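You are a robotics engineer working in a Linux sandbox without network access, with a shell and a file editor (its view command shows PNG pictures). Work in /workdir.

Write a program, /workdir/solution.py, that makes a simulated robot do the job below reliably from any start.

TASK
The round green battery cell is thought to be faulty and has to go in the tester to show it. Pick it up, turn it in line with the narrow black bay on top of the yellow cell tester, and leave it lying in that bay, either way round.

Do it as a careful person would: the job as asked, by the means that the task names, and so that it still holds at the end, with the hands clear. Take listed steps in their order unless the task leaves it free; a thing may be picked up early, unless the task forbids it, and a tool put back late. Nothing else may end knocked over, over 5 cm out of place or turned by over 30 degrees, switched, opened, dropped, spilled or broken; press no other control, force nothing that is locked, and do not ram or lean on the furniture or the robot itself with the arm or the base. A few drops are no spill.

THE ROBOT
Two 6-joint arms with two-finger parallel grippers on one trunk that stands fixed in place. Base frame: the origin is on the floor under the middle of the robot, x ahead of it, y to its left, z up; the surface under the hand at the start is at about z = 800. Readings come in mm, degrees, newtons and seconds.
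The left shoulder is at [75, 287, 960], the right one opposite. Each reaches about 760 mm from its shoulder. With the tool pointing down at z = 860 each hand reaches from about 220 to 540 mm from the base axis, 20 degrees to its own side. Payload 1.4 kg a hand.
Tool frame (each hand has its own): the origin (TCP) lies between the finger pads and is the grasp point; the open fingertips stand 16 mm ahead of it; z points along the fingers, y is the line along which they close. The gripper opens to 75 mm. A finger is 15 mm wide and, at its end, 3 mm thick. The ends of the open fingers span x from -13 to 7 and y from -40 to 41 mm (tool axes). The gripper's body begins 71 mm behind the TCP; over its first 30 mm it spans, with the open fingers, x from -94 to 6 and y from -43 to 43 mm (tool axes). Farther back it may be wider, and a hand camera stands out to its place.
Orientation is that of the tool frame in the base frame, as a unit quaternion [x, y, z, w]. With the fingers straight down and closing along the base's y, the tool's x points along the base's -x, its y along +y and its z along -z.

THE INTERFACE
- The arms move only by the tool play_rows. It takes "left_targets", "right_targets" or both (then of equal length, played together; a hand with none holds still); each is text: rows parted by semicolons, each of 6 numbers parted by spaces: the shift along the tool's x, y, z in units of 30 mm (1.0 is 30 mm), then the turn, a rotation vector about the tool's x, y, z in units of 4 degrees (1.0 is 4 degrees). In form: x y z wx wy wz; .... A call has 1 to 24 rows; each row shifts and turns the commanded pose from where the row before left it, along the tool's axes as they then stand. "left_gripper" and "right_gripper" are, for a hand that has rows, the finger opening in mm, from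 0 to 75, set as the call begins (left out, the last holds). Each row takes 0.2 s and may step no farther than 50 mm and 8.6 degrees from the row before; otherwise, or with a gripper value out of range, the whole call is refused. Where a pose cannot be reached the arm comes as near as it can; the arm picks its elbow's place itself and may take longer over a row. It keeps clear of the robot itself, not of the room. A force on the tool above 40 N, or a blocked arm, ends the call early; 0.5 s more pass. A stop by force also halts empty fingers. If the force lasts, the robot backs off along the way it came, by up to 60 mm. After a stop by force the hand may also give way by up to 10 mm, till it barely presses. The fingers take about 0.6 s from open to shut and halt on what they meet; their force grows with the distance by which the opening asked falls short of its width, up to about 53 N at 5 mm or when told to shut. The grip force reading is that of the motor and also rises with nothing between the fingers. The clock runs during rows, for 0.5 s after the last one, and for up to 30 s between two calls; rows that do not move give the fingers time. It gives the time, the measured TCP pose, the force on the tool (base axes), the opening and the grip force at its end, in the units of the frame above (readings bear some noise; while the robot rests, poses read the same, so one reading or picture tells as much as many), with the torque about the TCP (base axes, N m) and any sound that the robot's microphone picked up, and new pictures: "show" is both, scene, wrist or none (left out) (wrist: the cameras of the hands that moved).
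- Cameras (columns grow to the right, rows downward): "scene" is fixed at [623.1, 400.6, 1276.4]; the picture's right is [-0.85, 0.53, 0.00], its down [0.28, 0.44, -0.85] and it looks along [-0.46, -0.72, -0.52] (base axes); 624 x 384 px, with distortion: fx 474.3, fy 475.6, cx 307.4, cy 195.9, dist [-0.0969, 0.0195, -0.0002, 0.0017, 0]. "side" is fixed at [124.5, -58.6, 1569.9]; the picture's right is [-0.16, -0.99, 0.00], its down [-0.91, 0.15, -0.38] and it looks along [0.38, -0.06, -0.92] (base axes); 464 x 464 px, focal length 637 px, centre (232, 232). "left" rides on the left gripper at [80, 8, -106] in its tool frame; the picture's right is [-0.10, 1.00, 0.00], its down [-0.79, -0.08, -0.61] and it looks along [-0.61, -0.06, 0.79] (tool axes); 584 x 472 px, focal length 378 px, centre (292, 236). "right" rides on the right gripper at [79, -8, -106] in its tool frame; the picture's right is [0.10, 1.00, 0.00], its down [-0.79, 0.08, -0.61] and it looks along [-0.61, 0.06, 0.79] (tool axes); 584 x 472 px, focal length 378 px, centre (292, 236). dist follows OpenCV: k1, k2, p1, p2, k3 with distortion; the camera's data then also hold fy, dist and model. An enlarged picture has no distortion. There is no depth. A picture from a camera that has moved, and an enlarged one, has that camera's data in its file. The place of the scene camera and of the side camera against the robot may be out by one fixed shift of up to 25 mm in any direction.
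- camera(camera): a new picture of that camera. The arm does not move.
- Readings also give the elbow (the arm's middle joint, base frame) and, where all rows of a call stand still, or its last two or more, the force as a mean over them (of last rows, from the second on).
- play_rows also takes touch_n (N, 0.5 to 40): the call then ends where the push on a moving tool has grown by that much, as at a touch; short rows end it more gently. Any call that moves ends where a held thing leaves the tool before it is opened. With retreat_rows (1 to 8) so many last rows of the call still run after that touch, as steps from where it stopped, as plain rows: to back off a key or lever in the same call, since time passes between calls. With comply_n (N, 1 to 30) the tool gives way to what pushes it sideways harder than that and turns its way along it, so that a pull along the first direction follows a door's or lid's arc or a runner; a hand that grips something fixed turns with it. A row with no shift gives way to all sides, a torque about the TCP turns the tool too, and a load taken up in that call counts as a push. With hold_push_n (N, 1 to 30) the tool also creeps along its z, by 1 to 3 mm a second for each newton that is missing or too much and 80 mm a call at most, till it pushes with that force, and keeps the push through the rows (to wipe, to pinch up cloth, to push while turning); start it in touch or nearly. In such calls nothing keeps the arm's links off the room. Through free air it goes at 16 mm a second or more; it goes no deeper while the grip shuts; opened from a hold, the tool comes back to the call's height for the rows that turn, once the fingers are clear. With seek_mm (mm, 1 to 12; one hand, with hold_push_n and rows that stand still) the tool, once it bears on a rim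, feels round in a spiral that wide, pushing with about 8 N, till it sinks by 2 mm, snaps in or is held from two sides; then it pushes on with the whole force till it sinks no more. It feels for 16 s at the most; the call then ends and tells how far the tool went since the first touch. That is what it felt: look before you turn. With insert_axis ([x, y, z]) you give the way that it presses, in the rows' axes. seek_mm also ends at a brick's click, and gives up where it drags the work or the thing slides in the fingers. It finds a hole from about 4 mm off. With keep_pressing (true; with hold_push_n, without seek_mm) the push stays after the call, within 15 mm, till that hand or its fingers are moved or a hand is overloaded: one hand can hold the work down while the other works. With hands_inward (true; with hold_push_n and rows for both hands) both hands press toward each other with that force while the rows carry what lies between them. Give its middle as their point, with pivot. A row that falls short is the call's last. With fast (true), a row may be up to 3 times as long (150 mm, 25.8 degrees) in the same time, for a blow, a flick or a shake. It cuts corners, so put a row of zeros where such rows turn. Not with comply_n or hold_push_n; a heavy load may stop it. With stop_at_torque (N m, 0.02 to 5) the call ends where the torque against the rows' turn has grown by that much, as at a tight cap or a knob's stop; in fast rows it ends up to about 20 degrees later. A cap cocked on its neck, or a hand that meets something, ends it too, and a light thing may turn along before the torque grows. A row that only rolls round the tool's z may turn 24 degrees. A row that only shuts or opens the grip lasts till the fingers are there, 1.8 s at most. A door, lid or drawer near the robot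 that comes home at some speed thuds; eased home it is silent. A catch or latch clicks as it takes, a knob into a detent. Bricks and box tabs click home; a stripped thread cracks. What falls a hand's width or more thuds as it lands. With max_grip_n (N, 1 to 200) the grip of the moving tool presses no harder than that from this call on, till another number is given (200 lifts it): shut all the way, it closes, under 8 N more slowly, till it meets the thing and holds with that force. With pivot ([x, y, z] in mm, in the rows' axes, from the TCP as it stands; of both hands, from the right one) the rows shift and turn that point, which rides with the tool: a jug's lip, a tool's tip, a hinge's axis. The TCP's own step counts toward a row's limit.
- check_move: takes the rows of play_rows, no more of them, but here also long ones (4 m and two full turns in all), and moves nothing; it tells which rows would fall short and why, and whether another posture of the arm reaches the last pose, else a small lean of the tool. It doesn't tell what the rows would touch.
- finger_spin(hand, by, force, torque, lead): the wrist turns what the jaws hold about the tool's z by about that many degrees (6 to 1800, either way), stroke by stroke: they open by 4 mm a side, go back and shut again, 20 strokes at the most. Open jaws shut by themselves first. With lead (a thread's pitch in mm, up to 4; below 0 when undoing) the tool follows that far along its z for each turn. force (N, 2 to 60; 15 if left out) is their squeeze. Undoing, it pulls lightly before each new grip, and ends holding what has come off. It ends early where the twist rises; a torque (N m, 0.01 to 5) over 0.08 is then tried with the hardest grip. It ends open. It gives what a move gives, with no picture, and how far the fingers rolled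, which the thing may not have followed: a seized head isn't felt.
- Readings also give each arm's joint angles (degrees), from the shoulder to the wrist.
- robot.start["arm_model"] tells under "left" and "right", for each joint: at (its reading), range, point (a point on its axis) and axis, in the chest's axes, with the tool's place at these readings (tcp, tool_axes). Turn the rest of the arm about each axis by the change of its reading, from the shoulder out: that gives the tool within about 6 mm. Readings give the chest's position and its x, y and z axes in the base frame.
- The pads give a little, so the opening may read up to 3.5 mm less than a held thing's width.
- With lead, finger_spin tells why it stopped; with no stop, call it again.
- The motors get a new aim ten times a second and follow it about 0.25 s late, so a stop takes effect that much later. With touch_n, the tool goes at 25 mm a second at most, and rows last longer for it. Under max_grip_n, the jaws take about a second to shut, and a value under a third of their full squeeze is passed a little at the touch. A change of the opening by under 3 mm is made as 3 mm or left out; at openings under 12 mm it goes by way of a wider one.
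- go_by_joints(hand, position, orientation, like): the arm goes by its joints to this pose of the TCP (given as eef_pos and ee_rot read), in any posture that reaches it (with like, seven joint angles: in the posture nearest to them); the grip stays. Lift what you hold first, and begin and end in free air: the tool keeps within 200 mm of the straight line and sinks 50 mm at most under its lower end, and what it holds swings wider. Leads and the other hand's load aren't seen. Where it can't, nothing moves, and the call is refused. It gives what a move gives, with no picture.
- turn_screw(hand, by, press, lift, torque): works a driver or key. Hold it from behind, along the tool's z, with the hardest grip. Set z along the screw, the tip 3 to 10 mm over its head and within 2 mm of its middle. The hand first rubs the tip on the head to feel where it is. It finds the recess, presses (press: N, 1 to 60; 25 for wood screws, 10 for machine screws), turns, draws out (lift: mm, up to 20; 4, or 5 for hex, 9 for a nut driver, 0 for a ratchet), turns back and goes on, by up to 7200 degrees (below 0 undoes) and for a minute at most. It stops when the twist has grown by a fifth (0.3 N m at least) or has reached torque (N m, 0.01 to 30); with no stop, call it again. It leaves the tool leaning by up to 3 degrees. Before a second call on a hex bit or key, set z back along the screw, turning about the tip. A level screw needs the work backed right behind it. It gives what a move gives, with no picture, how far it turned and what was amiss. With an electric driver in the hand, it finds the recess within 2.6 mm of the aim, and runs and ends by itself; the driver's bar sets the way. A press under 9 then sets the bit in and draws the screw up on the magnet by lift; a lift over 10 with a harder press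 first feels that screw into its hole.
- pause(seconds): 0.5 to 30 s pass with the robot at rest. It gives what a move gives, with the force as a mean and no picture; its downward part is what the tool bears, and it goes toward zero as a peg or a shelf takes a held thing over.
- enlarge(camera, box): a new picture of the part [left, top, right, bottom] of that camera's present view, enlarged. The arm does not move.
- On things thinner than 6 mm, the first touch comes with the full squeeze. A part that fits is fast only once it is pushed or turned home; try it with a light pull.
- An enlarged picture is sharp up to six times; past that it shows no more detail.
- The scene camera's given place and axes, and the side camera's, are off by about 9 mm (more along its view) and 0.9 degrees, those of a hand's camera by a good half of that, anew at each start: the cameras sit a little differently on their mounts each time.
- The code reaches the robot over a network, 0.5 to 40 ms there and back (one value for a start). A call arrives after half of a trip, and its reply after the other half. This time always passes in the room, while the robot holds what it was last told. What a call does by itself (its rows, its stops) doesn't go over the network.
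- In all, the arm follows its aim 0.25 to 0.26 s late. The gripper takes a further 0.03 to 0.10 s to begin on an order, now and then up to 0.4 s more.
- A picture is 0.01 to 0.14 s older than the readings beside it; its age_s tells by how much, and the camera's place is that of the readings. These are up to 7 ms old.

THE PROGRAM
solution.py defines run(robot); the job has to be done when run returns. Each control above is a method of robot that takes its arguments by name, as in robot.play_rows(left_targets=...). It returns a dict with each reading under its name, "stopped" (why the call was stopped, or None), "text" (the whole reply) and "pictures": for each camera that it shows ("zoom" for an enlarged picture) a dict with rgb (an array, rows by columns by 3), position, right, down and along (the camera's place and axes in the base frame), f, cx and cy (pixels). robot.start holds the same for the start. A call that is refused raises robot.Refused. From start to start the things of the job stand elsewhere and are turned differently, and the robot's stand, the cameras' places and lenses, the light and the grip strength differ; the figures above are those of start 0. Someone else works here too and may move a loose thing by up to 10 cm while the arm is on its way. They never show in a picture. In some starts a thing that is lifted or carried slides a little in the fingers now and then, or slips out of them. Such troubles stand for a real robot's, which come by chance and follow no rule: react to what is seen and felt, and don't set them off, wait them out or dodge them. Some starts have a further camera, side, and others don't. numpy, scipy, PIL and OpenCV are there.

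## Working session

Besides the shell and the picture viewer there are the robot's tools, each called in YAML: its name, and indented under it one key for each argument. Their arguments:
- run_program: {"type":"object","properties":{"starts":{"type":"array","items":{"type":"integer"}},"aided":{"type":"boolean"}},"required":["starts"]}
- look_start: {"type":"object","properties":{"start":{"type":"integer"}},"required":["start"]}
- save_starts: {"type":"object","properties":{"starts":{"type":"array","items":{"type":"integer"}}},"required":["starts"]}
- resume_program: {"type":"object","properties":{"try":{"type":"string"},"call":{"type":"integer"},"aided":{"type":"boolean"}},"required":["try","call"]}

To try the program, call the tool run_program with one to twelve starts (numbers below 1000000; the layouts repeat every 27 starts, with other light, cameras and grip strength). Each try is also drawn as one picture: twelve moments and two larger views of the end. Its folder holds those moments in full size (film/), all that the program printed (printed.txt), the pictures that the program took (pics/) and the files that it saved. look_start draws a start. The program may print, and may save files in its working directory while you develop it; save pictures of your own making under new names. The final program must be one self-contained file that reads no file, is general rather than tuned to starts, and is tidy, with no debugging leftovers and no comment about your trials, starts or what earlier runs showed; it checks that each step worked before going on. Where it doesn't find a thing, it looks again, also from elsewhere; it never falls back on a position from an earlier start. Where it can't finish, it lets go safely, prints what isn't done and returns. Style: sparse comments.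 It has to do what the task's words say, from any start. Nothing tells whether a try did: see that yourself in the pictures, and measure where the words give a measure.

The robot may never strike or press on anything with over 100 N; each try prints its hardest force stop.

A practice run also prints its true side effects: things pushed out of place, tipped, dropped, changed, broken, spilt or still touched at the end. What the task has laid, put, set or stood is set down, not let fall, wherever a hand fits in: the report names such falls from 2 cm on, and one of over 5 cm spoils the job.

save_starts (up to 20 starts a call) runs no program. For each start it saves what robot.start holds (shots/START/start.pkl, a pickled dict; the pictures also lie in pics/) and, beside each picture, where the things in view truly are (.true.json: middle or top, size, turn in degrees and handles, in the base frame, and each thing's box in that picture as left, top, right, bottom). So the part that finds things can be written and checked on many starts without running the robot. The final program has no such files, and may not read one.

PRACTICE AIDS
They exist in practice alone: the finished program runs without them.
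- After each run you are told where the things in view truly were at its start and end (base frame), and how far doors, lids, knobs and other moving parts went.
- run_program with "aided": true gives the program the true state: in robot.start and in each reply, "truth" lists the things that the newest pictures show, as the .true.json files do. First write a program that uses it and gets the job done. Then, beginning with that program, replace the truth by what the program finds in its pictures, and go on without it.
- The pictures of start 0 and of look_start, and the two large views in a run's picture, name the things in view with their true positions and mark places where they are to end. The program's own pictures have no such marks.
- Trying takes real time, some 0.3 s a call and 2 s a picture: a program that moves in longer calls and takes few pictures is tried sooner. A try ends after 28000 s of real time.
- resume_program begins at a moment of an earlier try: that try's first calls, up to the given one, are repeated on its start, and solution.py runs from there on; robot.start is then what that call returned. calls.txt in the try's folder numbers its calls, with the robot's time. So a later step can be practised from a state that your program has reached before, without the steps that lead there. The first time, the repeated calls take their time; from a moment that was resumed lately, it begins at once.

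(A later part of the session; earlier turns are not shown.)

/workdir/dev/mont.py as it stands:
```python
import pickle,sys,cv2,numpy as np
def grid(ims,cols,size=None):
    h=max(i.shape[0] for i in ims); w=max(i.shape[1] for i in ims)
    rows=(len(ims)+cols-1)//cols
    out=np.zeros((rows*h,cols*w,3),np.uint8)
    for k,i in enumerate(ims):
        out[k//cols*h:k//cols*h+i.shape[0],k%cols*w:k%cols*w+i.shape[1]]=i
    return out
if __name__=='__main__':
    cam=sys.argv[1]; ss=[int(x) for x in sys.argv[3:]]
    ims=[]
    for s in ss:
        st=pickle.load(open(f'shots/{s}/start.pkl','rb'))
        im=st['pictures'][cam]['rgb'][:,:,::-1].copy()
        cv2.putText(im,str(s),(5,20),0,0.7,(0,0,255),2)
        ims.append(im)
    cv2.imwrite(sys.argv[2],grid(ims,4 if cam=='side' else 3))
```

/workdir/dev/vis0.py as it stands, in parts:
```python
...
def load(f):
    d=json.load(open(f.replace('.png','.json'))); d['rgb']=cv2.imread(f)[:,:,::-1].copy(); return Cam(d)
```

```bash
cd /workdir && cat src/b_vision.py
```

```text
# Vision

class View:
    """A picture and its camera; `hidden` marks the pixels that the gripper covers."""

    def __init__(self, picture, pose=None):
        self.rgb = np.asarray(picture["rgb"], np.float32)
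        axes = np.array([picture["right"], picture["down"], picture["along"]]).T
        given = frame(picture["position"], Rotation.from_matrix(axes).as_matrix())
        self.pose = given if pose is None else pose
        self.focal = np.array([picture["f"], picture.get("fy", picture["f"])])
        self.centre = np.array([picture["cx"], picture["cy"]])
        self.dist = picture.get("dist")
        self.hidden = np.zeros(self.rgb.shape[:2], np.uint8)
        red, green, blue = cv2.split(self.rgb)
        self.bright = self.rgb.max(axis=2)
        self.yellow = (red + green) / 2 - blue
        self.green = np.maximum(1200 * ((green / 255) ** 2.2 - (red / 255) ** 2.2), -80)
        self.is_yellow = (self.yellow > 0.45 * red + 6) & (green > 0.62 * red) & (green < 1.1 * red)
        self.is_green = (green > 1.3 * red + 5) & (green > 1.08 * blue + 2)

    def project(self, points):
        local = apply(inv(self.pose), points)
        xy = local[..., :2] / np.maximum(local[..., 2:], 1.0)
        if self.dist is not None:
            r2 = np.minimum((xy ** 2).sum(axis=-1, keepdims=True), 1.5)
            xy = xy * (1 + self.dist[0] * r2 + self.dist[1] * r2 ** 2)
        return xy * self.focal + self.centre

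    def shows(self, pixels, border=0):
        size = np.array(self.hidden.shape[::-1])
        inside = ((pixels >= border) & (pixels < size - border)).all(axis=-1)
        index = np.clip(pixels, 0, size - 1).astype(int)
        return inside & (self.hidden[index[..., 1], index[..., 0]] == 0)

    def hide(self, points):
        hull = cv2.convexHull(np.clip(self.project(points), -2e4, 2e4).astype(np.int32))
        cv2.fillConvexPoly(self.hidden, hull, 1)

    def hide_gripper(self, tool, opening):
        rim = np.array(list(itertools.product((-1, 1), repeat=3))) * (1.0, 0.7, 1.0)
        for side in (-1, 1):
            for part in (FINGER[1:], np.vstack([FINGER[[0, 1, 4, 5]], FINGER_ROOT])):
                corners = (part + (0, opening / 2, 0)) * (1, side, 1)
                self.hide(apply(tool, (corners[:, None] + rim).reshape(-1, 3)))
        self.hide(apply(tool, list(itertools.product((-94, 8), (-70, 70), (-66, -95)))))

    def from_above(self, mask, corner, size, height, cell):
        """The mask as a map of the level plane at that height, and where the map is seen."""
        x, y = (corner[i] + cell * np.arange(int(size[i] / cell)) for i in (0, 1))
        pixels = self.project(np.stack(np.broadcast_arrays(x[None], y[:, None], height), axis=-1))
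        seen = self.shows(pixels)
        where = np.clip(pixels - 0.5, -9, 9999).astype(np.float32)
        return cv2.remap(mask.astype(np.float32), where, None, cv2.INTER_LINEAR) * seen, seen


def blobs(view, mask, height):
    """Points on the level plane at that height, for each patch of the mask."""
    corner, cell = np.array([60.0, -650.0]), 2.0
    plan = view.from_above(mask, corner, (840, 1300), height, cell)[0] > 0.4
    plan = cv2.morphologyEx(plan.astype(np.uint8), cv2.MORPH_CLOSE, np.ones((3, 3), np.uint8))
    count, labels, stats, _ = cv2.connectedComponentsWithStats(plan)
    return [np.argwhere(labels == k)[:, ::-1] * cell + corner
            for k in range(1, count) if stats[k, cv2.CC_STAT_AREA] >= 40]


def spot_cells(view, height=TABLE + CELL_RADIUS):
    """Rough (score, pose) of each green patch that is shaped like the cell."""
    found = []
    for points in blobs(view, view.is_green, height):
        middle = points.mean(axis=0)
        sight = np.r_[middle, height] - view.pose[:3, 3]
        smear = sight[:2] / sight[2] * CELL_RADIUS / 2
        spread, axes = np.linalg.eigh(np.cov(points.T) - np.outer(smear, smear))
        width, length = np.sqrt(12 * np.maximum(spread, 1))
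        filled = 4 * len(points) / (12 * np.sqrt(np.linalg.det(np.cov(points.T))) + 1)
        misfit = np.array([np.log(length / 49) / 0.25, np.log(width / 14) / 0.4, max(0, 0.95 - filled) / 0.15])
        score = np.exp(-misfit @ misfit / 2)
        if score > 0.05:
            found.append((score, frame((*middle, height), turn(z=bearing(axes[:, 1])))))
    return found


def tester_pattern(yaw, cell):
    """The tester from above: positive where it is yellow, negative where it is not."""
    steps = np.arange(-76, 76.1, cell)
    x, y = np.moveaxis(np.stack(np.meshgrid(steps, steps), axis=-1) @ turn(z=yaw)[:2, :2], -1, 0)
    pattern = np.where((abs(x) < 53) & (abs(y) < 55.5), -0.7, 0.0)
    for (low, high, _), weight in [(BODY, 1.0)] + [(part, -2.5) for part in BLACK_PARTS + FITTINGS]:
        pattern[(x > low[0]) & (x < high[0]) & (y > low[1]) & (y < high[1])] = weight
    return (pattern / abs(pattern).sum()).astype(np.float32)


def spot_testers(view, heights=(0,)):
    """Rough (score, pose) of each yellow patch that is patterned like the tester."""
    cell, found = 2.0, []
    patterns = {yaw: tester_pattern(yaw, cell) for yaw in range(-180, 180, 6)}
    top = TABLE + TESTER_HEIGHT
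    for points in blobs(view, view.is_yellow, top):
        if len(points) * cell ** 2 < 1500:
            continue
        matches = []
        for height in top + np.array(heights, float):
            eye = view.pose[:3, 3]
            middle = eye[:2] + (points.mean(axis=0) - eye[:2]) * (eye[2] - height) / (eye[2] - top)
            plan, seen = view.from_above(view.is_yellow, middle - 116, (234, 234), height, cell)
            for yaw, pattern in patterns.items():
                scores = cv2.matchTemplate((2 * plan - seen).astype(np.float32), pattern, cv2.TM_CCORR)
                _, score, _, at = cv2.minMaxLoc(scores)
                matches.append((score, frame((*(middle - 40 + cell * np.array(at)), height), turn(z=yaw))))
        found.append(max(matches, key=lambda match: match[0]))
    return [match for match in found if match[0] > 0.25]


def sight_normals(points, tangents, outward, eye):
    normals = unit(np.cross(tangents, points - eye))
    return normals * np.sign((normals * outward).sum(axis=-1, keepdims=True))


def grazing_normals(offset, radius):
    """Both normals of a circle at which lines from a point at this offset touch it."""
    ratio = min(radius / norm(offset), 0.999)
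    x, y = unit(offset)
    return [ratio * np.array([x, y]) + side * np.sqrt(1 - ratio ** 2) * np.array([-y, x]) for side in (-1, 1)]


def box_outline(part, eye):
    low, high, radius = np.add(part[0], part[2]), np.subtract(part[1], part[2]), part[2]
    points, normals = [np.zeros((0, 3))], [np.zeros((0, 3))]
    for axis, *signs in itertools.product(range(3), (-1, 1), (-1, 1)):
        across = [i for i in range(3) if i != axis]
        if high[axis] - low[axis] < 4 or (radius > 0 and axis < 2 and signs[1] < 0):
            continue
        corner = np.where(np.array(signs) > 0, high[across], low[across])
        for normal in grazing_normals(eye[across] - corner, radius):
            if (normal * signs).min() >= 0:
                line = np.zeros((2, int((high[axis] - low[axis]) / 1.5), 3))
                line[0, :, axis] = low[axis] + np.linspace(0.06, 0.94, line.shape[1]) * (high - low)[axis]
                line[0][:, across], line[1][:, across] = corner + radius * normal, normal
                points.append(line[0])
                normals.append(line[1])
    return np.vstack(points), np.vstack(normals)


def in_line_with(part, points, eye, margin):
    rays = points - eye + 1e-9
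    near, far = (np.subtract(part[0], margin) - eye) / rays, (np.add(part[1], margin) - eye) / rays
    return np.minimum(near, far).max(axis=1) < np.maximum(near, far).min(axis=1)


def tester_outline(eye):
    points, normals = [], []
    for part in [BODY] + BLACK_PARTS:
        edge, outward = box_outline(part, eye)
        free = np.ones(len(edge), bool)
        for other in BLACK_PARTS + FITTINGS:
            if other is not part:
                free &= ~in_line_with(other, edge, eye, 0.8)
        points.append(edge[free])
        normals.append(outward[free] * (1 if part is BODY else -1))
    return np.vstack(points), np.vstack(normals)


def cell_outline(eye, plus):
    """Border of the green sleeve; `plus` (1 or -1) tells at which end the metal cap is."""
    ends = {end: end * (CELL_HALF - (NUB if end == plus else 0)) for end in (-1, 1)}
    along = np.linspace(ends[-1] + 2, ends[1] - 2, 24)
    points, normals = [], []
    for normal in grazing_normals(eye[1:], CELL_RADIUS):
        points.append(np.c_[along, np.tile(CELL_RADIUS * normal, (len(along), 1))])
        normals.append(np.tile(np.r_[0, normal], (len(along), 1)))
    for end, x in ends.items():
        facing = (eye[0] - x) * end > 0
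        behind = facing and end != plus
        angles = np.radians(bearing(eye[1:]) + 180 * behind + np.linspace(-55, 55, 14))
        radial = np.c_[0 * angles, np.cos(angles), np.sin(angles)]
        rim = (x, 0, 0) + radial * (CAP_RADIUS if facing and end == plus else CELL_RADIUS - 0.3)
        points.append(rim)
        normals.append(sight_normals(rim, np.cross((1, 0, 0), radial), (end, 0, 0), eye))
    return np.vstack(points), np.vstack(normals)


def finger_outline(eye, opening):
    points, normals = [], []
    for side in (-1, 1):
        corners = (FINGER + (0, opening / 2, 0)) * (1, side, 1)
        for a, b, count, inward in ((0, 1, 10, (0, -side, 0)), (1, 2, 10, (0, -side, 0)), (2, 3, 2, (0, 0, -1)),
                                    (3, 4, 5, (0, side, 0)), (4, 5, 14, (0, side, 0))):
            line = corners[a] + np.linspace(0, 1, count + 4)[2:-2, None] * (corners[b] - corners[a])
            points.append(line)
            normals.append(sight_normals(line, corners[b] - corners[a], inward, eye))
    return np.vstack(points), np.vstack(normals)


def find_edges(view, field, outline, pose, reach):
    """For each outline point in sight: how far (pixels) off it the field falls, and how a step moves it."""
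    to_camera = inv(view.pose) @ pose
    points, normals = outline(inv(to_camera)[:3, 3])
    local, pixels = apply(to_camera, points), view.project(apply(pose, points))
    across = unit((normals @ to_camera[:3, :3].T)[:, :2])
    depth = np.maximum(local[:, 2:], 1.0)
    pull = np.c_[across, -(across * local[:, :2] / depth).sum(axis=1)] * view.focal[0] / depth @ to_camera[:3, :3]
    slope = np.c_[pull, np.radians(np.cross(points, pull))]

    offsets = np.arange(-reach - 3, reach + 3.01, 0.25)
    where = pixels[:, None] + offsets[:, None] * across[:, None]
    profile = map_coordinates(field, [where[..., 1] - 0.5, where[..., 0] - 0.5], order=1, mode="nearest")
    fall = -4 * gaussian_filter1d(profile, 3, order=1, axis=1)
    fall[~view.shows(where)] = 0
    rows = np.arange(len(points))
    best = 12 + (fall * (1 - 0.3 * abs(offsets) / reach))[:, 12:-12].argmax(axis=1)
    best += np.stack([fall[rows, best + k] for k in (-1, 0, 1)]).argmax(axis=0) - 1
    before, peak, after = (fall[rows, best + k] for k in (-1, 0, 1))
    miss = offsets[best] + np.clip(0.125 * (before - after) / (before - 2 * peak + after - 1e-9), -0.2, 0.2)
    seen = view.shows(pixels + 2 * across, 2) & view.shows(pixels - 2 * across, 2)
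    sharp = (peak > 5) & (peak >= np.maximum(before, after))
    view.debug = (pixels[seen], (pixels + miss[:, None] * across)[seen & sharp])  #DBG
    return miss[seen], slope[seen], sharp[seen]


def fit_outline(views, field, outline, guess, spread, reaches):
    """Refine a pose by the edges of a field. Gives the pose, and the share and number of points that fit."""
    pose, stiffness = guess, 1 / np.square(spread)
    for reach in reaches:
        parts = [find_edges(view, getattr(view, field), outline, pose, reach) for view in views]
        miss, slope, sharp = (np.concatenate(part) for part in zip(*parts))
        step, drift = np.zeros(6), step_between(guess, pose)
        for scale in reach * np.array([1, 0.5, 0.3, 0.2, 0.2]):
            weight = sharp / (scale ** 2 + (miss - slope @ step) ** 2)
            step = np.linalg.solve(slope.T * weight @ slope + np.diag(stiffness),
                                   slope.T @ (weight * miss) - stiffness * drift)
        pose = nudged(pose, step)
    fits = sharp & (abs(miss - slope @ step) < 0.4 * reach)
    return pose, fits.sum() / max(len(fits), 1), fits.sum()


def fit_fingers(view, tool, opening):
    """Where the tool truly is in a hand's picture, and the share of its outline that fits."""
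    to_camera = inv(view.pose) @ tool
    points, normals = finger_outline(inv(to_camera)[:3, 3], opening)
    across = unit((normals @ to_camera[:3, :3].T)[:, :2])
    span = np.arange(-15, 15.1)
    shifts = np.array(list(itertools.product(span, span, span[::2]))) @ view.pose[:3, :3].T
    u, v = np.moveaxis(view.project(apply(tool, points) + shifts[:, None]).astype(int), -1, 0)
    rise_v, rise_u = np.gradient(cv2.GaussianBlur(view.bright, (0, 0), 2))
    at = v.clip(0, rise_v.shape[0] - 1), u.clip(0, rise_v.shape[1] - 1)
    scores = np.clip(-rise_u[at] * across[:, 0] - rise_v[at] * across[:, 1], -3, 8).mean(axis=1)
    return fit_outline([view], "bright", lambda eye: finger_outline(eye, opening),
                       shifted(tool, shifts[scores.argmax()]), (3, 3, 3, 0.3, 0.3, 0.3), (5, 3, 2))[:2]


def fit_tester(view, guess):
    view.hidden, gripper = view.hidden | cv2.dilate(view.is_green.astype(np.uint8), np.ones((7, 7))), view.hidden
    fit = fit_outline([view], "yellow", tester_outline, guess, (10, 10, 10, 4, 4, 5), (14, 10, 7, 4, 2.5, 2))
    view.hidden = gripper
    return fit


def fit_cell(views, guess, plus, spread, reaches):
    return fit_outline(views, "green", lambda eye: cell_outline(eye, plus), guess, spread, reaches)
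```

```bash
cd /workdir && cat src/c_arm.py
```

```text
# Arms

REAL_JOINTS = [0, 1, 3, 4, 5, 6]
SLACK = np.array([0.12, 0.42, 0.25, 0.05, 0.25, 0.25])  # how far friction lets each joint trail


class Arm:
    """One arm: its kinematics, its commanded pose, its last readings and its camera."""

    def __init__(self, robot, side):
        self.robot, self.side = robot, side
        start, model = robot.start, robot.start["arm_model"][side]
        chest = frame(start["chest position"], np.array(start["chest axes"]).T)
        self.rest = np.array(model["at"], float)[REAL_JOINTS]
        self.limits = np.array(model["range"], float)[REAL_JOINTS]
        self.pivots = apply(chest, np.array(model["point"])[REAL_JOINTS])
        self.axes = unit(np.array(model["axis"])[REAL_JOINTS] @ chest[:3, :3].T)
        self.rest_pose = chest @ frame(model["tcp"], Rotation.from_matrix(np.array(model["tool_axes"]).T).as_matrix())
        self.read(start)
        self.expect(self.pose)
        self.mount = inv(self.pose) @ View(start["pictures"][side]).pose
        self.calibrated = False

    def expect(self, command):
        self.command, self.slack, self.sag = command, np.zeros(6), np.zeros(6)

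    def read(self, reply):
        side = self.side
        self.pose = frame(reply[side + "_eef_pos"], Rotation.from_quat(reply[side + "_ee_rot"]).as_matrix())
        self.joints = self.solve(self.pose, np.array(reply[side + "_joint angles"], float)[REAL_JOINTS])[0]
        self.opening = reply[side + "_opening"]
        self.force = np.array(reply[side + "_contact_force"], float)
        self.reply = reply  #DBG

    def forward(self, joints):
        """The tool's pose, and its change per degree of each joint."""
        pose, axes, pivots = np.eye(4), [], []
        rotations = Rotation.from_rotvec(self.axes * (joints - self.rest)[:, None], degrees=True).as_matrix()
        for axis, pivot, rotation in zip(self.axes, self.pivots, rotations):
            axes.append(pose[:3, :3] @ axis)
            pivots.append(apply(pose, pivot))
            pose = pose @ frame(pivot - rotation @ pivot, rotation)
        pose = pose @ self.rest_pose
        return pose, np.c_[np.radians(np.cross(axes, pose[:3, 3] - pivots)), axes].T

    def solve(self, pose, joints=None):
        """Joint angles for a pose, and their room to the joints' limits (below 0 if out of reach)."""
        if joints is None:
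            joints = self.seed(pose)
        weights = np.array([1, 1, 1, 4, 4, 4.0])
        for _ in range(30):
            now, slope = self.forward(joints)
            miss = np.r_[pose[:3, 3] - now[:3, 3], turn_vector(pose[:3, :3] @ now[:3, :3].T)] * weights
            if norm(miss) < 0.02:
                room = np.minimum(joints - self.limits[:, 0], self.limits[:, 1] - joints)
                return joints, (room * (1, 1, 0.4, 1, 1, 1)).min()
            slope = slope * weights[:, None]
            step = np.linalg.solve(slope.T @ slope + 0.01 * np.eye(6), slope.T @ miss)
            joints = np.clip(joints + step * min(1, 25 / abs(step).max()), *self.limits.T)
        return joints, -norm(miss)

    def seed(self, pose):
        def swing(p):
            return bearing(p[:3, 3] - self.pivots[0])

        def roll(p):
            return wrap(bearing(p[:3, 1]) - 90 - swing(p))

        joints = self.rest.copy()
        joints[0] += wrap(swing(pose) - swing(self.rest_pose)) * np.sign(self.axes[0, 2])
        joints[5] += (roll(pose) - roll(self.rest_pose)) * np.sign(self.axes[5, 2])
        return np.clip(joints, *self.limits.T)

    def room(self, *poses):
        return min(self.solve(pose)[1] for pose in poses)

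    def rows(self, commands):
        poses = [self.command] + commands
        rows = [step_between(a, b) / (30, 30, 30, 4, 4, 4) for a, b in zip(poses, poses[1:])]
        return {self.side + "_targets": "; ".join(" ".join(f"{value:.5f}" for value in row) for row in rows)}

    def is_clear(self, *poses):
        """Whether the arm can go through these poses without meeting the robot itself."""
        commands, joints = [], self.joints
        for pose in poses:
            goal = self.solve(pose)[0]
            commands += [self.forward((joints + goal) / 2)[0], pose]
            joints = goal
        text = self.robot.check_move(**self.rows(commands))["text"]
        dbg(text[:200])  #DBG
        return "short" not in text

    def play(self, commands, **options):
        """Play commanded poses as rows. Gives why they ended early, or None."""
        for first in range(0, len(commands), 24):
            reply = self.robot.play_rows(**self.rows(commands[first:first + 24]), **options)
            self.read(reply)
            self.command = commands[first:first + 24][-1]
            LOG.append((self.side, self.command, {k: v for k, v in reply.items() if k != "pictures"}))  #DBG
            if reply["stopped"] or "out of reach" in reply["text"]:
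                dbg("STOP", reply["stopped"], [l for l in reply["text"].split("\n") if not l.startswith(("left_", "right_", "chest", "time_s"))])  #DBG
                self.expect(self.pose)
                return reply["stopped"] or "out of reach"
        return None

    def move(self, target, stride=30.0):
        """Go straight to a pose, leading each joint by what it trails."""
        before = self.joints
        goal, room = self.solve(target, before if norm(step_between(self.pose, target)[3:]) < 30 else None)
        if room < -3:
            raise Trouble("a pose is out of the arm's reach")
        # The wrist joints jerk on tiny turns, so the arm joints stand in for them.
        tiny = np.where(abs(goal - before)[3:] < 0.6, (goal - before)[3:], 0)
        slope = self.forward(goal)[1]
        goal = goal + np.r_[np.linalg.solve(slope[:3, :3], slope[:3, 3:] @ tiny), -tiny]
        shift = target[:3, 3] - self.pose[:3, 3]
        count = int(max(norm(shift) / stride, abs(goal - before)[3:].sum() / 6, abs(goal - before)[0] / 5)) + 1
        joints, slack, commands = before, self.slack, []
        for part in np.arange(1, count + 1) / count:
            between = before + part * (goal - before)
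            pose = frame(self.pose[:3, 3] + part * shift, self.forward(between)[0][:3, :3])
            joints, last = self.solve(pose, between)[0], joints
            slack = np.where(abs(joints - last) > 0.05, np.sign(joints - last) * SLACK, slack)
            lead = np.clip(joints + self.sag + slack, self.limits[:, 0] + 0.5, self.limits[:, 1] - 0.5)
            commands += steps_to(commands[-1] if commands else self.command, self.forward(lead)[0])
        stopped = self.play(commands + commands[-1:])
        if stopped:
            raise Trouble(f"the move was stopped ({stopped})")
        went = self.joints - before
        lag = lead - self.joints
        self.slack = np.where(abs(went) > 0.2, slack, np.clip(lag - self.sag, -SLACK, SLACK))
        self.sag = np.clip(lag - self.slack, -1.5, 1.5)
        dbg("   move", count, "err", (self.pose[:3, 3] - target[:3, 3]).round(1), step_between(target, self.pose)[3:].round(1), "need", (goal - before).round(2), "went", went.round(2), "lag", (lead - self.joints).round(2), "F", self.force, level=2)  #DBG

    def settle(self, target, tolerance=0.6, stride=30.0):
        for _ in range(7):
            self.move(target, stride)
            miss = step_between(self.pose, target)
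            if norm(miss[:3]) < tolerance and norm(miss[3:]) < 1 + tolerance / 2:
                break

    def push(self, shift):
        """Shift the command without regard to where the tool gets."""
        return self.play(steps_to(self.command, shifted(self.command, shift), 3.0) + [shifted(self.command, shift)])

    def grip(self, opening):
        self.play([self.command] * 5, **{self.side + "_gripper": float(opening)})

    def jump(self, pose):
        reply = self.robot.go_by_joints(hand=self.side, position=pose[:3, 3].tolist(),
                                        orientation=Rotation.from_matrix(pose[:3, :3]).as_quat().tolist())
        self.read(reply)
        self.expect(pose)

    def view(self, picture):
        view = View(picture, self.pose @ self.mount)
        view.hide_gripper(self.pose, self.opening)
        SHOTS.append(dict(picture=picture, tool=self.pose, mount=self.mount, opening=self.opening, tag=TAG[0]))  #DBG
        return view

    def look(self):
        picture = self.robot.camera(camera=self.side)["pictures"][self.side]
        if not self.calibrated and self.opening > 60:
            camera = self.pose @ self.mount
            tool, share = fit_fingers(View(picture, camera), self.pose, self.opening)
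            dbg("fingers", step_between(self.pose, tool).round(2), round(share, 2))  #DBG
            if share > 0.55:
                self.mount, self.calibrated = inv(tool) @ camera, share > 0.75
        return self.view(picture)

    def zoom(self, view, points):
        """An enlarged picture of the part of the view that holds these points."""
        size, pixels = np.array(view.rgb.shape[1::-1]), view.project(points)
        half = size / 2 * np.clip(((np.ptp(pixels, axis=0) + 16) / size).max(), 0.25, 1)
        middle = np.clip((pixels.min(axis=0) + pixels.max(axis=0)) / 2, half, size - half)
        box = [int(round(value)) for value in (*(middle - half), *(middle + half))]
        return self.view(self.robot.enlarge(camera=self.side, box=box)["pictures"]["zoom"])


def steps_to(start, end, stride=45.0):
    step = step_between(start, end)
    count = int(max(norm(step[:3]) / stride, norm(step[3:]) / 8)) + 1
    return [nudged(start, step * k / count) for k in range(1, count + 1)]
```

```bash
cd /workdir && cat src/d_job.py
```

```text
# The job

TIP_CORNER = np.array([6.4, 0.0, 15.0])  # the fingertip's lowest corner when the tool leans forward
BITE = 3.5  # how far the tips reach below the cell's axis
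STRADDLE = 27.0
CELL_BOX = np.array(list(itertools.product((-CELL_HALF, CELL_HALF), *[(-CELL_RADIUS, CELL_RADIUS)] * 2)))


def level(pose, flip=0):
    return frame(pose[:3, 3], turn(z=bearing(pose[:3, 0]) + flip))


def grasp(cell, lean, bite=BITE):
    """The tool's pose round a cell, leaning toward the cell's x."""
    rotation = turn(y=-lean) @ np.diag([-1.0, 1, -1])
    corner = np.array([0.18 * lean - 7.9, 0, -bite])
    return cell @ frame(corner - rotation @ TIP_CORNER, rotation)


def backed(tool, distance):
    return nudged(tool, (0, 0, -distance, 0, 0, 0))


def in_bay(tester, flip, height=CELL_RADIUS):
    return tester @ frame(BAY + (0, 0, height), turn(z=flip))


def strongest(sightings):
    """The sighting that most others agree with, moved to their middle."""
    if not sightings:
        return None
    groups = [[(score, other) for score, other in sightings if apart(pose, other) < 60] for _, pose in sightings]
    group = max(groups, key=lambda members: sum(score for score, _ in members))
    middle = np.average([pose[:3, 3] for _, pose in group], axis=0, weights=[score ** 3 for score, _ in group])
    return frame(middle, max(group, key=lambda member: member[0])[1][:3, :3])


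class Job:
    def __init__(self, robot):
        self.robot = robot
        self.arms = [Arm(robot, side) for side in HANDS]
        self.tester = self.cell = None

    def survey(self):
        views = []
        for name, picture in self.robot.start["pictures"].items():
            views.append(self.arms[HANDS.index(name)].view(picture) if name in HANDS else View(picture))
        self.tester = strongest([s for view in views for s in spot_testers(view)])
        self.cell = strongest([s for view in views for s in spot_cells(view)])

    def plan(self):
        options = []
        for arm, lean in itertools.product(self.arms, range(0, 46, 5)):
            picks = [grasp(level(self.cell, flip), lean) for flip in (0, 180)]
            places = [grasp(in_bay(level(self.tester), flip), lean) for flip in (0, 180)]
            pick_rooms = [arm.room(tool, raised(tool, 45)) for tool in picks]
            place_rooms = [arm.room(tool, raised(tool, 25)) for tool in places]
            for i, k in itertools.product((0, 1), repeat=2):
                room = min(pick_rooms[i], place_rooms[k])
                if room > 0:
                    options.append((4 * min(room, 10) - lean + 0.1 * room, arm, lean, i, k, picks[i], places[k], room))
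        for _, arm, lean, i, k, pick, place, room in sorted(options, key=lambda option: -option[0]):
            if arm.is_clear(raised(pick, 45), shifted(pick, (-10, 0, -5)), raised(pick, 45), raised(place, 25), place):
                self.arm, self.lean, self.flip, self.cell = arm, lean, 180 * k, level(self.cell, 180 * i)
                dbg("plan", arm.side, self.lean, i, self.flip, room, "tester", ps(self.tester), "cell", ps(self.cell))  #DBG
                return
            dbg("blocked", arm.side, lean, i, k)  #DBG

    def park(self, arm):
        outward = np.sign(arm.pivots[0, 1])
        arm.jump(frame((arm.pivots[0, 0] + 200, arm.pivots[0, 1] + 30 * outward, TABLE + 170), np.diag([-1.0, 1, -1])))

    def viewpoint(self, thing, distance):
        for lean in range(self.lean, 61, 5):
            pose = backed(grasp(thing, lean), distance)
            if self.arm.room(pose) > 3:
                return pose
        raise Trouble("the hand cannot get a view")

    def sight_tester(self, view, tracking):
        guesses = [self.tester] if tracking else []
        for attempt in range(2):
            for guess in guesses:
                pose, share, count = fit_tester(view, guess)
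                dbg("tester", ps(pose), round(share, 2), count)  #DBG
                if share > 0.6 and count > 60:
                    self.tester = pose
                    return True
            if attempt == 0:
                guesses = [pose for _, pose in spot_testers(view, range(-24, 25, 8))]
        return False

    def sight_cell(self, view, guess, fresh=False):
        ends = (-1, 1) if fresh else (self.plus,)
        rough = [fit_cell([view], guess, plus, (8, 8, 8, 1, 3, 6), (14, 9, 6, 4, 3))[0] for plus in ends]
        close = self.arm.zoom(view, np.vstack([apply(pose, CELL_BOX) for pose in rough]))
        fine = [fit_cell([close], pose, plus, (4, 4, 4, 1, 4, 4), (8, 5, 3.5)) + (plus,) for pose, plus in zip(rough, ends)]
        pose, share, count, self.plus = max(fine, key=lambda fit: fit[1])
        dbg("cell", ps(rough[ends.index(self.plus)]), "|", ps(pose), [round(f[1], 2) for f in fine], count, self.plus)  #DBG
        SHOTS[-1].update(cell=pose, plus=self.plus, tester=self.tester); SHOTS[-2].update(cell=pose, plus=self.plus, tester=self.tester)  #DBG
        return pose if share > 0.55 else guess

    def held_frame(self, cell):
        tool = self.arm.pose
        x = cell[:3, 0] * np.sign(cell[:3, 0] @ (tool[:3, 2] - tool[:3, 0]))
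        z = unit(np.cross(x, tool[:3, 1]))
        return frame(cell[:3, 3], np.c_[x, np.cross(z, x), z])

    def pick(self):
        arm = self.arm
        arm.move(self.viewpoint(self.cell, 90))
        TAG[0] = "cell90"  #DBG
        view = arm.look()
        spot = strongest(spot_cells(view))
        spot = level(spot, 180 * (spot[:3, 0] @ self.cell[:3, 0] < 0))
        self.plus = 0
        self.cell = self.sight_cell(view, spot, True)
        arm.grip(STRADDLE)
        for distance in (28, 0, 0):
            goal = grasp(level(self.cell), self.lean)
            arm.settle(backed(goal, distance), 1.5 if distance else 0.8, 15)
            TAG[0] = f"cell{distance}"  #DBG
            self.cell = self.sight_cell(arm.look(), self.cell)
            miss = step_between(grasp(level(self.cell), self.lean), arm.pose)
            dbg("miss", miss.round(1))  #DBG
            if distance == 0 and norm(miss[:3]) < 1.5:
                break
        arm.grip(0)
        dbg("gripped", arm.opening, arm.reply[arm.side + "_finger_force"], arm.force)  #DBG
        self.held = inv(arm.pose) @ self.held_frame(self.cell)
        TAG[0] = "gripped"  #DBG
        self.held = inv(arm.pose) @ self.held_frame(self.sight_cell(arm.look(), arm.pose @ self.held))
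        dbg("held", ps(self.held))  #DBG
        arm.settle(raised(arm.pose, 45), 2, 12)
        TAG[0] = "lifted"  #DBG
        self.held = inv(arm.pose) @ self.held_frame(self.sight_cell(arm.look(), arm.pose @ self.held))
        dbg("held", ps(self.held), arm.opening)  #DBG

    def gauge(self):
        arm = self.arm
        view = arm.look()
        if not self.sight_tester(view, True):
            raise Trouble("tester lost")
        self.held = inv(arm.pose) @ self.held_frame(self.sight_cell(view, arm.pose @ self.held))
        rel = inv(in_bay(self.tester, self.flip, 0)) @ arm.pose @ self.held
        dbg("REL", ps(rel), "held", ps(self.held), "open", arm.opening, "F", arm.force)  #DBG
        return rel

    def over_bay(self, height):
        arm = self.arm
        target = in_bay(self.tester, self.flip, height) @ inv(self.held)
        upright = level(self.tester)[:3, :3] @ self.tester[:3, :3].T
        return frame(arm.pose[:3, 3] + upright @ (target[:3, 3] - arm.pose[:3, 3]), target[:3, :3])

    def place(self):
        arm = self.arm
        arm.settle(in_bay(self.tester, self.flip, 32) @ inv(self.held), 2, 20)
        TAG[0] = "over"  #DBG
        rel = self.gauge()
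        for height in (24, 24, 20):
            arm.settle(self.over_bay(height), 0.7, 8)
            rel = self.gauge()
        arm.move(self.over_bay(12), 3)
        TAG[0] = "in"  #DBG
        rel = self.gauge()
        for k in range(4):
            arm.push((0, 0, -4))
            dbg("push", arm.pose[:3, 3].round(1), (arm.command[:3, 3] - arm.pose[:3, 3]).round(1))  #DBG
            rel = self.gauge()
        arm.push((0, 0, 15))
        rel = self.gauge()
        arm.grip(22)
        dbg("opened", arm.opening, arm.reply[arm.side + "_finger_force"])  #DBG
        TAG[0] = "open"  #DBG
        rel = self.gauge()
        self.cell = arm.pose @ self.held
        arm.settle(raised(arm.pose, 25), 2, 8)
        arm.grip(75)
        base = arm.pose
        TAG[0] = "seated"  #DBG
        for shift in ((0, 0, 0), (0, 25, 0), (0, -25, 0), (-20, 0, 15)):
            arm.move(shifted(base, shift))
            view = arm.look()
            self.sight_tester(view, True)
            cell = self.sight_cell(view, in_bay(self.tester, self.flip))
            dbg("SEAT", cell is not None and ps(inv(in_bay(self.tester, self.flip, 0)) @ cell))  #DBG

    def run(self):
        self.survey()
        for arm in self.arms:
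            self.park(arm)
            arm.grip(STRADDLE)
        self.plan()
        self.arm.grip(75)
        self.arm.move(self.viewpoint(in_bay(level(self.tester), self.flip), 90))
        TAG[0] = "tester90"  #DBG
        self.sight_tester(self.arm.look(), False)
        self.arm.move(backed(in_bay(self.tester, self.flip) @ grasp(np.eye(4), self.lean), 40))
        TAG[0] = "tester40"  #DBG
        self.sight_tester(self.arm.look(), True)
        self.arm.move(backed(self.arm.pose, 40))
        self.pick()
        self.place()


def run(robot):
    try:
        Job(robot).run()
    finally:
        dump()  #DBG
```

```bash
cd /workdir && cat runs/014_start16/dbg.txt | grep -v '   move' | cut -c1-220; ls runs/014_start16; cat dev/shots.py; cat dev/truth.py; cat dev/t_plan.py
```

```text
every row is in reach
plan right 0 1 0 17.406292353670594 tester [398.03 -44.2  822.  ] [0. 0. 0.] cell [ 298.83 -124.81  807.1 ] [0.  0.  5.3]
fingers [ 3.29 -1.34 -6.54  0.1  -0.12 -0.19] 0.78
tester [397.46 -37.5  821.85] [0.7 0.9 0.9] 0.87 334
tester [398.51 -39.3  822.75] [0.8 0.9 0.7] 0.87 293
cell [ 298.51 -120.99  806.37] [-0.  -1.7  6.2] | [ 297.89 -121.06  808.07] [-0.   0.1  6.3] [np.float64(0.93), np.float64(0.74)] 71 -1
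cell [ 298.32 -120.21  806.96] [-0.  -0.6  6.6] | [ 298.05 -120.24  807.55] [-0.   0.3  6.6] [np.float64(0.95)] 72 -1
miss [ -0.1   0.3 -28.6  -0.1  -0.5   0.4]
cell [ 298.43 -120.6   806.46] [-0.  -0.2  6.6] | [ 297.74 -120.73  807.42] [-0.   0.5  6.5] [np.float64(0.71)] 54 -1
miss [-0.3  1.   0.2  0.2  0.1  0.3]
gripped 12.6 55.0 [ 0.  -0.2 -0.4]
cell [ 297.58 -120.27  807.84] [-0.2  0.6  5.7] | [ 297.43 -120.2   808.05] [-0.2  0.8  6. ] [np.float64(1.0)] 38 -1
held [-1.07  0.03 10.75] [ 180.    -0.5 -179.9]
cell [ 295.78 -120.77  854.77] [-0.4  0.9  6. ] | [ 296.18 -120.66  854.16] [-0.4  0.4  6. ] [np.float64(0.92)] 36 -1
held [-0.33 -0.02 10.14] [ 180.    -0.1 -179.9] 12.6
tester [396.87 -37.82 822.79] [0.7 1.  0.9] 0.89 245
cell [399.57 -15.43 853.07] [0.7 0.4 1.1] | [399.1  -15.55 853.69] [0.7 0.7 0.9] [np.float64(0.97)] 38 -1
REL [ 2.02 -1.5  30.66] [-0.  -0.3 -0. ] held [-0.67  0.01 10.6 ] [-180.     0.2 -179.8] open 12.6 F [-8.5 -6.1 -1.7]
tester [398.22 -39.07 822.63] [0.8 1.  0.8] 0.84 208
cell [397.69 -13.74 846.28] [0.8 1.  0.9] | [397.54 -13.81 846.39] [0.8 0.9 0.7] [np.float64(0.97)] 38 -1
REL [-0.76  1.48 23.41] [ 0.  -0.1 -0.1] held [-0.76  0.03 10.7 ] [-180.     0.3 -179.9] open 12.6 F [0.9 0.3 0.3]
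tester [398.65 -39.45 823.19] [0.7 0.9 0.6] 0.87 223
cell [398.65 -15.21 846.81] [0.7 0.9 0.6] | [398.39 -15.24 847.04] [0.7 0.8 0.5] [np.float64(0.92)] 36 -1
REL [-0.38  0.38 23.56] [ 0.  -0.1 -0.1] held [-0.8   0.02 10.75] [-180.     0.3 -179.9] open 12.6 F [-2.2 -0.7 -1.2]
tester [398.58 -39.75 822.72] [0.7 0.9 0.6] 0.85 218
cell [399.2  -16.12 842.7 ] [0.5 1.  0.5] | [398.81 -16.17 843.07] [0.5 1.1 0.4] [np.float64(0.95)] 37 -1
REL [ 0.15 -0.29 20.08] [-0.2  0.1 -0.2] held [-0.87  0.04 10.81] [-180.     0.3 -179.9] open 12.6 F [0.4 0.5 0.9]
tester [398.61 -39.17 822.77] [0.7 1.  0.6] 0.84 213
cell [399.24 -15.5  837.61] [0.6 1.3 0.6] | [399.13 -15.53 837.85] [0.6 1.7 0.5] [np.float64(0.92)] 35 -1
REL [ 0.5  -0.29 14.8 ] [-0.1  0.7 -0.1] held [-1.2   0.05 10.93] [-180.    -0.3  180. ] open 12.6 F [1.4 0.9 2. ]
push [397.9 -15.4 846.6] [ -2.   -2.4 -10. ]
tester [398.46 -38.86 822.78] [0.7 0.9 0.7] 0.87 216
cell [398.96 -15.23 835.44] [0.6 1.4 0.6] | [398.86 -15.23 835.64] [0.6 1.7 0.6] [np.float64(0.97)] 37 -1
REL [ 0.49 -0.32 12.58] [-0.1  0.8 -0.1] held [-1.2   0.05 10.94] [-180.    -0.4  180. ] open 12.6 F [1.2 1.4 3.4]
push [398.4 -15.6 845.8] [ -2.5  -2.2 -13.2]
tester [398.92 -39.06 822.64] [0.7 0.9 0.6] 0.86 217
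cell [399.45 -15.4  834.65] [0.6 1.3 0.6] | [399.36 -15.45 834.83] [0.6 1.6 0.5] [np.float64(0.95)] 36 -1
REL [ 0.49 -0.34 11.92] [-0.1  0.7 -0.1] held [-1.21  0.04 10.95] [ 180.    -0.4 -180. ] open 12.6 F [0.6 1.8 3.3]
push [397.9 -15.7 843.3] [ -2.   -2.1 -14.7]
tester [398.42 -39.17 822.3 ] [0.6 1.1 0.6] 0.88 206
cell [398.96 -15.52 832.25] [0.6 1.3 0.5] | [398.86 -15.54 832.35] [0.6 1.7 0.5] [np.float64(0.95)] 36 -1
REL [ 0.48 -0.37  9.81] [-0.   0.6 -0.1] held [-1.2   0.04 10.93] [-180.    -0.4  180. ] open 12.6 F [2.7 1.4 5.5]
push [397.8 -15.5 843.1] [ -1.9  -2.3 -18.5]
tester [398.38 -38.92 822.05] [0.7 1.1 0.7] 0.94 221
cell [398.93 -15.3  832.09] [0.7 1.1 0.6] | [398.79 -15.32 832.12] [0.7 1.6 0.6] [np.float64(0.95)] 36 -1
REL [ 0.51 -0.38  9.78] [-0.   0.5 -0.1] held [-1.23  0.04 10.96] [ 180.    -0.4 -180. ] open 12.6 F [1.9 2.2 8.2]
tester [398.4  -39.96 822.87] [0.6 1.1 0.6] 0.82 192
cell [399.   -16.34 832.76] [0.6 1.5 0.5] | [398.81 -16.34 832.97] [0.6 1.8 0.5] [np.float64(0.95)] 36 -1
REL [ 0.45 -0.38  9.86] [-0.   0.7 -0.1] held [-1.18  0.04 10.91] [-180.    -0.4  180. ] open 12.6 F [-4.1 -2.9 -0.5]
opened 22.7 0.1
tester [398.65 -39.27 822.99] [0.7 1.  0.5] 0.9 202
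cell [400.15 -15.4  831.69] [0.7 0.2 0.8] | [399.4  -15.55 832.68] [0.7 1.2 0.7] [np.float64(0.67)] 51 -1
REL [ 0.8  -0.27  9.4 ] [-0.   0.2  0.2] held [-1.63  0.1  11.6 ] [-180.    -0.1  179.8] open 22.7 F [1.6 2.2 0.2]
tester [397.69 -38.98 822.89] [0.6 0.9 0.6] 0.91 293
cell [398.93 -15.22 831.42] [0.6 0.1 0.6] | [398.42 -15.32 832.27] [0.6 1.1 0.5] [np.float64(0.89)] 68 -1
SEAT [ 0.85 -0.36  9.15] [ 0.   0.2 -0.2]
tester [397.29 -38.36 822.82] [0.8 1.1 0.8] 0.75 231
cell [398.44 -14.91 831.15] [0.8 0.4 1. ] | [398.35 -14.86 831.45] [0.8 0.6 1. ] [np.float64(0.89)] 68 -1
SEAT [ 1.21 -0.49  8.31] [-0.  -0.5  0.2]
tester [398.43 -39.42 823.48] [1.1 0.8 0.6] 0.86 266
cell [399.78 -15.3  832.03] [1.1 0.  0.2] | [398.87 -15.75 833.45] [1.1 1.3 0.3] [np.float64(0.97)] 74 -1
SEAT [ 0.56 -0.24  9.51] [ 0.   0.5 -0.3]
tester [397.43 -37.59 822.99] [0.6 1.  0.7] 0.85 245
cell [399.01 -13.81 831.16] [0.6 0.3 0.7] | [398.29 -13.94 832.3 ] [0.6 1.2 0.5] [np.float64(0.88)] 67 -1
SEAT [ 0.98 -0.36  9.07] [ 0.   0.2 -0.1]
calls.txt
dbg.txt
film
film.png
log.pkl
pics
printed.txt
solution.py
import sys,pickle,cv2,numpy as np; sys.path[:0]=['/workdir/dev']
from mont import grid
L,S=pickle.load(open(sys.argv[1]+'/log.pkl','rb'))
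idx=[int(x) for x in sys.argv[2:]] or range(len(S))
ims=[]
for i in idx:
    s=S[i]; im=s['picture']['rgb'][:,:,::-1].copy(); cv2.putText(im,f"{i} {s['tag']}",(5,20),0,.7,(0,0,255),2); ims.append(im)
g=grid(ims,3 if len(ims)<=9 else 4 if len(ims)<=16 else 6)
if g.shape[1]>1900: g=cv2.resize(g,None,fx=1900/g.shape[1],fy=1900/g.shape[1],interpolation=cv2.INTER_AREA)
cv2.imwrite('/workdir/dev/m1.png',g); print(len(S),[s['tag'] for s in S])
import pickle,json,glob,sys,os
import numpy as np
def things(s):
    th={}
    for f in glob.glob(f'/workdir/shots/{s}/pics/*.true.json'):
        for t in json.load(open(f))['things']:
            th[(t['name'],str(t.get('centre',t.get('top'))))]=t
    return list(th.values())
def key(s):
    th=things(s)
    tes=[t for t in th if t['name']=='cell tester'][0]
    bay=[t for t in th if t['name']=='tester bay'][0]
    cells=[t for t in th if t['name']=='rechargeable cell']
    blue=np.array(tes['centre'])+[-120,-210,-10]
    g=[t for t in cells if np.linalg.norm(np.array(t['centre'])-blue)>5]
    return tes,bay,g[0],blue
if __name__=='__main__':
    for s in sorted(int(x) for x in os.listdir('/workdir/shots')):
        tes,bay,g,blue=key(s)
        print(s,s%27,tes['centre'],tes['yaw'],'cell',g['centre'],g['yaw'],'rel',np.array(g['centre'])[:2]-tes['centre'][:2], 'dblue',round(np.linalg.norm(np.array(g['centre'])-blue)))
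import sys,pickle,time; sys.path[:0]=['/workdir','/workdir/dev']
from solution import *
class R: pass
for s in range(27):
    r=R(); r.start=pickle.load(open(f'/workdir/shots/{s}/start.pkl','rb')); t=time.time()
    j=Job(r); j.survey(); j.plan(); print(s,LINES[-1],round(time.time()-t,1))
```

```bash
cd /workdir && python3 - <<'E'
import json,glob
for s in range(27):
    fs=sorted(glob.glob(f'shots/{s}/**/*.true.json',recursive=True))
    d={}
    for f in fs:
        j=json.load(open(f))
        things=j if isinstance(j,list) else j.get('things',j)
        for t in things:
            d[t['name']]=t
    if s==0:
        for k,v in d.items(): print(k,v)
    print(s,[f.split('/')[-1].split('_')[1].split('.')[0] for f in fs])
E
```

```text
rechargeable cell {'name': 'rechargeable cell', 'centre': [340.0, -241.0, 807.0], 'size': [50.0, 14.0, 14.0], 'yaw': -90.0, 'tilt': 0, 'foot_top_z': [800.0, 814.0], 'box': [342, 279, 384, 296]}
tester bay {'name': 'tester bay', 'top': [459.0, -7.0, 822.0], 'size': [53.0, 18.0], 'yaw': 0.0}
tester spring contact {'name': 'tester spring contact', 'centre': [435.0, -7.0, 829.0], 'moves': 'slides', 'axis': [-1.0, 0.0, 0.0], 'now': -0.0, 'shut_open': [0.0, 4.0], 'box': [160, 236, 168, 242]}
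cell tester {'name': 'cell tester', 'centre': [460.0, -31.0, 817.0], 'size': [90.0, 95.0, 34.0], 'yaw': 0.0, 'tilt': 0, 'foot_top_z': [800.0, 834.0], 'box': [141, 185, 223, 261]}
compartment divider {'name': 'compartment divider', 'centre': [539.0, -309.0, 821.0], 'size': [4.0, 56.0, 39.0], 'yaw': -90.0, 'tilt': 0, 'foot_top_z': [802.0, 841.0], 'box': [371, 110, 383, 132]}
flex film bag {'name': 'flex film bag', 'centre': [566.0, -227.0, 840.0], 'corners': [[602.0, -183.0, 837.0], [531.0, -176.0, 841.0], [534.0, -273.0, 835.0], [598.0, -276.0, 841.0]], 'top_z': 841.0, 'own_corners': [[531.0, -176.0, 841.0], [534.0, -273.0, 835.0], [598.0, -276.0, 841.0], [602.0, -183.0, 837.0]], 'lies_open': 1.0, 'box': [279, 94, 356, 148]}
direction pad {'name': 'direction pad', 'centre': [544.0, -174.0, 806.0], 'size': [27.0, 27.0, 8.0], 'yaw': -65.0, 'tilt': 0, 'foot_top_z': [802.0, 809.0], 'box': [269, 145, 289, 163]}
large two-key contact pad {'name': 'large two-key contact pad', 'centre': [533.0, -338.0, 806.0], 'size': [15.0, 22.0, 2.0], 'yaw': -90.0, 'tilt': 14, 'foot_top_z': [801.0, 810.0]}
round four-way contact pad {'name': 'round four-way contact pad', 'centre': [548.0, -293.0, 803.0], 'size': [29.0, 30.0, 3.0], 'yaw': -90.0, 'tilt': 0, 'foot_top_z': [802.0, 805.0], 'box': [354, 129, 370, 142]}
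load test button {'name': 'load test button', 'centre': [487.0, -51.0, 825.0], 'handles': [[487.0, -51.0, 827.0]], 'moves': 'slides', 'axis': [0.0, 0.0, -1.0], 'now': -0.0, 'shut_open': [0.0, 3.0], 'box': [187, 191, 201, 205]}
organiser lid {'name': 'organiser lid', 'centre': [587.0, -253.0, 849.0], 'handles': [[535.0, -374.0, 846.0]], 'moves': 'turns', 'axis': [-1.0, 0.0, 0.0], 'pivot': [587.0, -126.0, 842.0], 'now': -0.0, 'shut_open': [0.0, 185.0], 'box': [232, 49, 399, 169]}
wide four-key contact pad {'name': 'wide four-key contact pad', 'centre': [545.0, -340.0, 803.0], 'size': [30.0, 38.0, 2.0], 'yaw': -90.0, 'tilt': 0, 'foot_top_z': [802.0, 804.0]}
0 ['left', 'right', 'scene', 'side']
1 ['left', 'right', 'scene', 'side']
2 ['left', 'right', 'scene', 'side']
3 ['left', 'right', 'scene', 'side']
4 ['left', 'right', 'scene', 'side']
5 ['left', 'right', 'scene', 'side']
6 ['left', 'right', 'scene', 'side']
7 ['left', 'right', 'scene', 'side']
8 ['left', 'right', 'scene', 'side']
9 ['left', 'right', 'scene', 'side']
10 ['left', 'right', 'scene', 'side']
11 ['left', 'right', 'scene', 'side']
12 ['left', 'right', 'scene', 'side']
13 ['left', 'right', 'scene', 'side']
14 ['left', 'right', 'scene', 'side']
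15 ['left', 'right', 'scene', 'side']
16 ['left', 'right', 'scene', 'side']
17 ['left', 'right', 'scene', 'side']
18 ['left', 'right', 'scene', 'side']
19 ['left', 'right', 'scene', 'side']
20 ['left', 'right', 'scene', 'side']
21 ['left', 'right', 'scene', 'side']
22 ['left', 'right', 'scene', 'side']
23 ['left', 'right', 'scene', 'side']
24 ['left', 'right', 'scene', 'side']
25 ['left', 'right', 'scene', 'side']
26 ['left', 'right', 'scene', 'side']
```

```bash
cd /workdir && python3 dev/truth.py | head -27 | cut -c1-200; for s in $(seq 27 59); do ls shots/$s/pics | grep -c side.png; done | tr '\n' ' '; python3 dev/shots.py runs/014_start16 4 8 10 13 21 27 31 33 35
```

```text
0 0 [460.0, -31.0, 817.0] 0.0 cell [451.0, -184.0, 807.0] -108.0 rel [  -9. -153.] dblue 125
1 1 [441.0, 10.0, 817.0] 0.0 cell [383.0, -97.0, 807.0] -110.0 rel [ -58. -107.] dblue 120
2 2 [460.0, -26.0, 817.0] 0.0 cell [317.0, -117.0, 807.0] -8.0 rel [-143.  -91.] dblue 121
3 3 [357.0, 60.0, 817.0] 0.0 cell [232.0, 71.0, 807.0] -122.0 rel [-125.   11.] dblue 221
4 4 [510.0, -59.0, 817.0] 0.0 cell [401.0, -71.0, 807.0] 123.0 rel [-109.  -12.] dblue 198
5 5 [460.0, -64.0, 817.0] 0.0 cell [365.0, -100.0, 807.0] -177.0 rel [-95. -36.] dblue 176
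6 6 [460.0, -36.0, 817.0] 0.0 cell [332.0, -172.0, 807.0] -40.0 rel [-128. -136.] dblue 74
7 7 [338.0, 10.0, 817.0] 0.0 cell [265.0, -156.0, 807.0] -51.0 rel [ -73. -166.] dblue 64
8 8 [509.0, 60.0, 817.0] 0.0 cell [371.0, -38.0, 807.0] 178.0 rel [-138.  -98.] dblue 113
9 9 [444.0, 60.0, 817.0] 0.0 cell [373.0, -77.0, 807.0] 164.0 rel [ -71. -137.] dblue 88
10 10 [638.0, 110.0, 817.0] 0.0 cell [607.0, 9.0, 807.0] 64.0 rel [ -31. -101.] dblue 141
11 11 [353.0, 60.0, 817.0] 0.0 cell [261.0, -73.0, 807.0] 145.0 rel [ -92. -133.] dblue 82
12 12 [381.0, 60.0, 817.0] 0.0 cell [281.0, 74.0, 807.0] 108.0 rel [-100.   14.] dblue 225
13 13 [460.0, -8.0, 817.0] 0.0 cell [316.0, -76.0, 807.0] 72.0 rel [-144.  -68.] dblue 144
14 14 [360.0, 60.0, 817.0] 0.0 cell [365.0, -59.0, 807.0] 52.0 rel [   5. -119.] dblue 155
15 15 [510.0, -100.0, 817.0] 0.0 cell [422.0, -86.0, 807.0] 147.0 rel [-88.  14.] dblue 226
16 16 [400.0, -40.0, 817.0] 0.0 cell [300.0, -123.0, 807.0] -174.0 rel [-100.  -83.] dblue 129
17 17 [399.0, 60.0, 817.0] 0.0 cell [284.0, -80.0, 807.0] 47.0 rel [-115. -140.] dblue 70
18 18 [511.0, 60.0, 817.0] 0.0 cell [321.0, 87.0, 807.0] 99.0 rel [-190.   27.] dblue 247
19 19 [440.0, 10.0, 817.0] 0.0 cell [404.0, -91.0, 807.0] -160.0 rel [ -36. -101.] dblue 138
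20 20 [534.0, 10.0, 817.0] 0.0 cell [395.0, -117.0, 807.0] 35.0 rel [-139. -127.] dblue 85
21 21 [418.0, 60.0, 817.0] 0.0 cell [212.0, 39.0, 807.0] 81.0 rel [-206.  -21.] dblue 208
22 22 [420.0, 110.0, 817.0] 0.0 cell [301.0, 0.0, 807.0] -164.0 rel [-119. -110.] dblue 100
23 23 [460.0, -52.0, 817.0] 0.0 cell [222.0, -94.0, 807.0] -148.0 rel [-238.  -42.] dblue 205
24 24 [384.0, 60.0, 817.0] 0.0 cell [357.0, -89.0, 807.0] 38.0 rel [ -27. -149.] dblue 111
25 25 [460.0, -77.0, 817.0] 0.0 cell [311.0, -52.0, 807.0] 117.0 rel [-149.   25.] dblue 237
26 26 [460.0, 39.0, 817.0] 0.0 cell [386.0, 114.0, 807.0] 92.0 rel [-74.  75.] dblue 289
1 1 1 1 1 1 1 1 1 1 1 1 1 1 1 1 1 1 1 1 1 1 1 1 1 1 1 1 1 1 1 1 1 44 ['', '', 'tester90', 'tester40', 'cell90', 'cell90', 'cell28', 'cell28', 'cell0', 'cell0', 'gripped', 'gripped', 'lifted', 'lifted', 'over', 'over', 'over', 'over', 'over', 'over', 'over', 'over', 'in', 'in', 'in', 'in', 'in', 'in', 'in', 'in', 'in', 'in', 'in', 'in', 'open', 'open', 'seated', 'seated', 'seated', 'seated', 'seated', 'seated', 'seated', 'seated']
```

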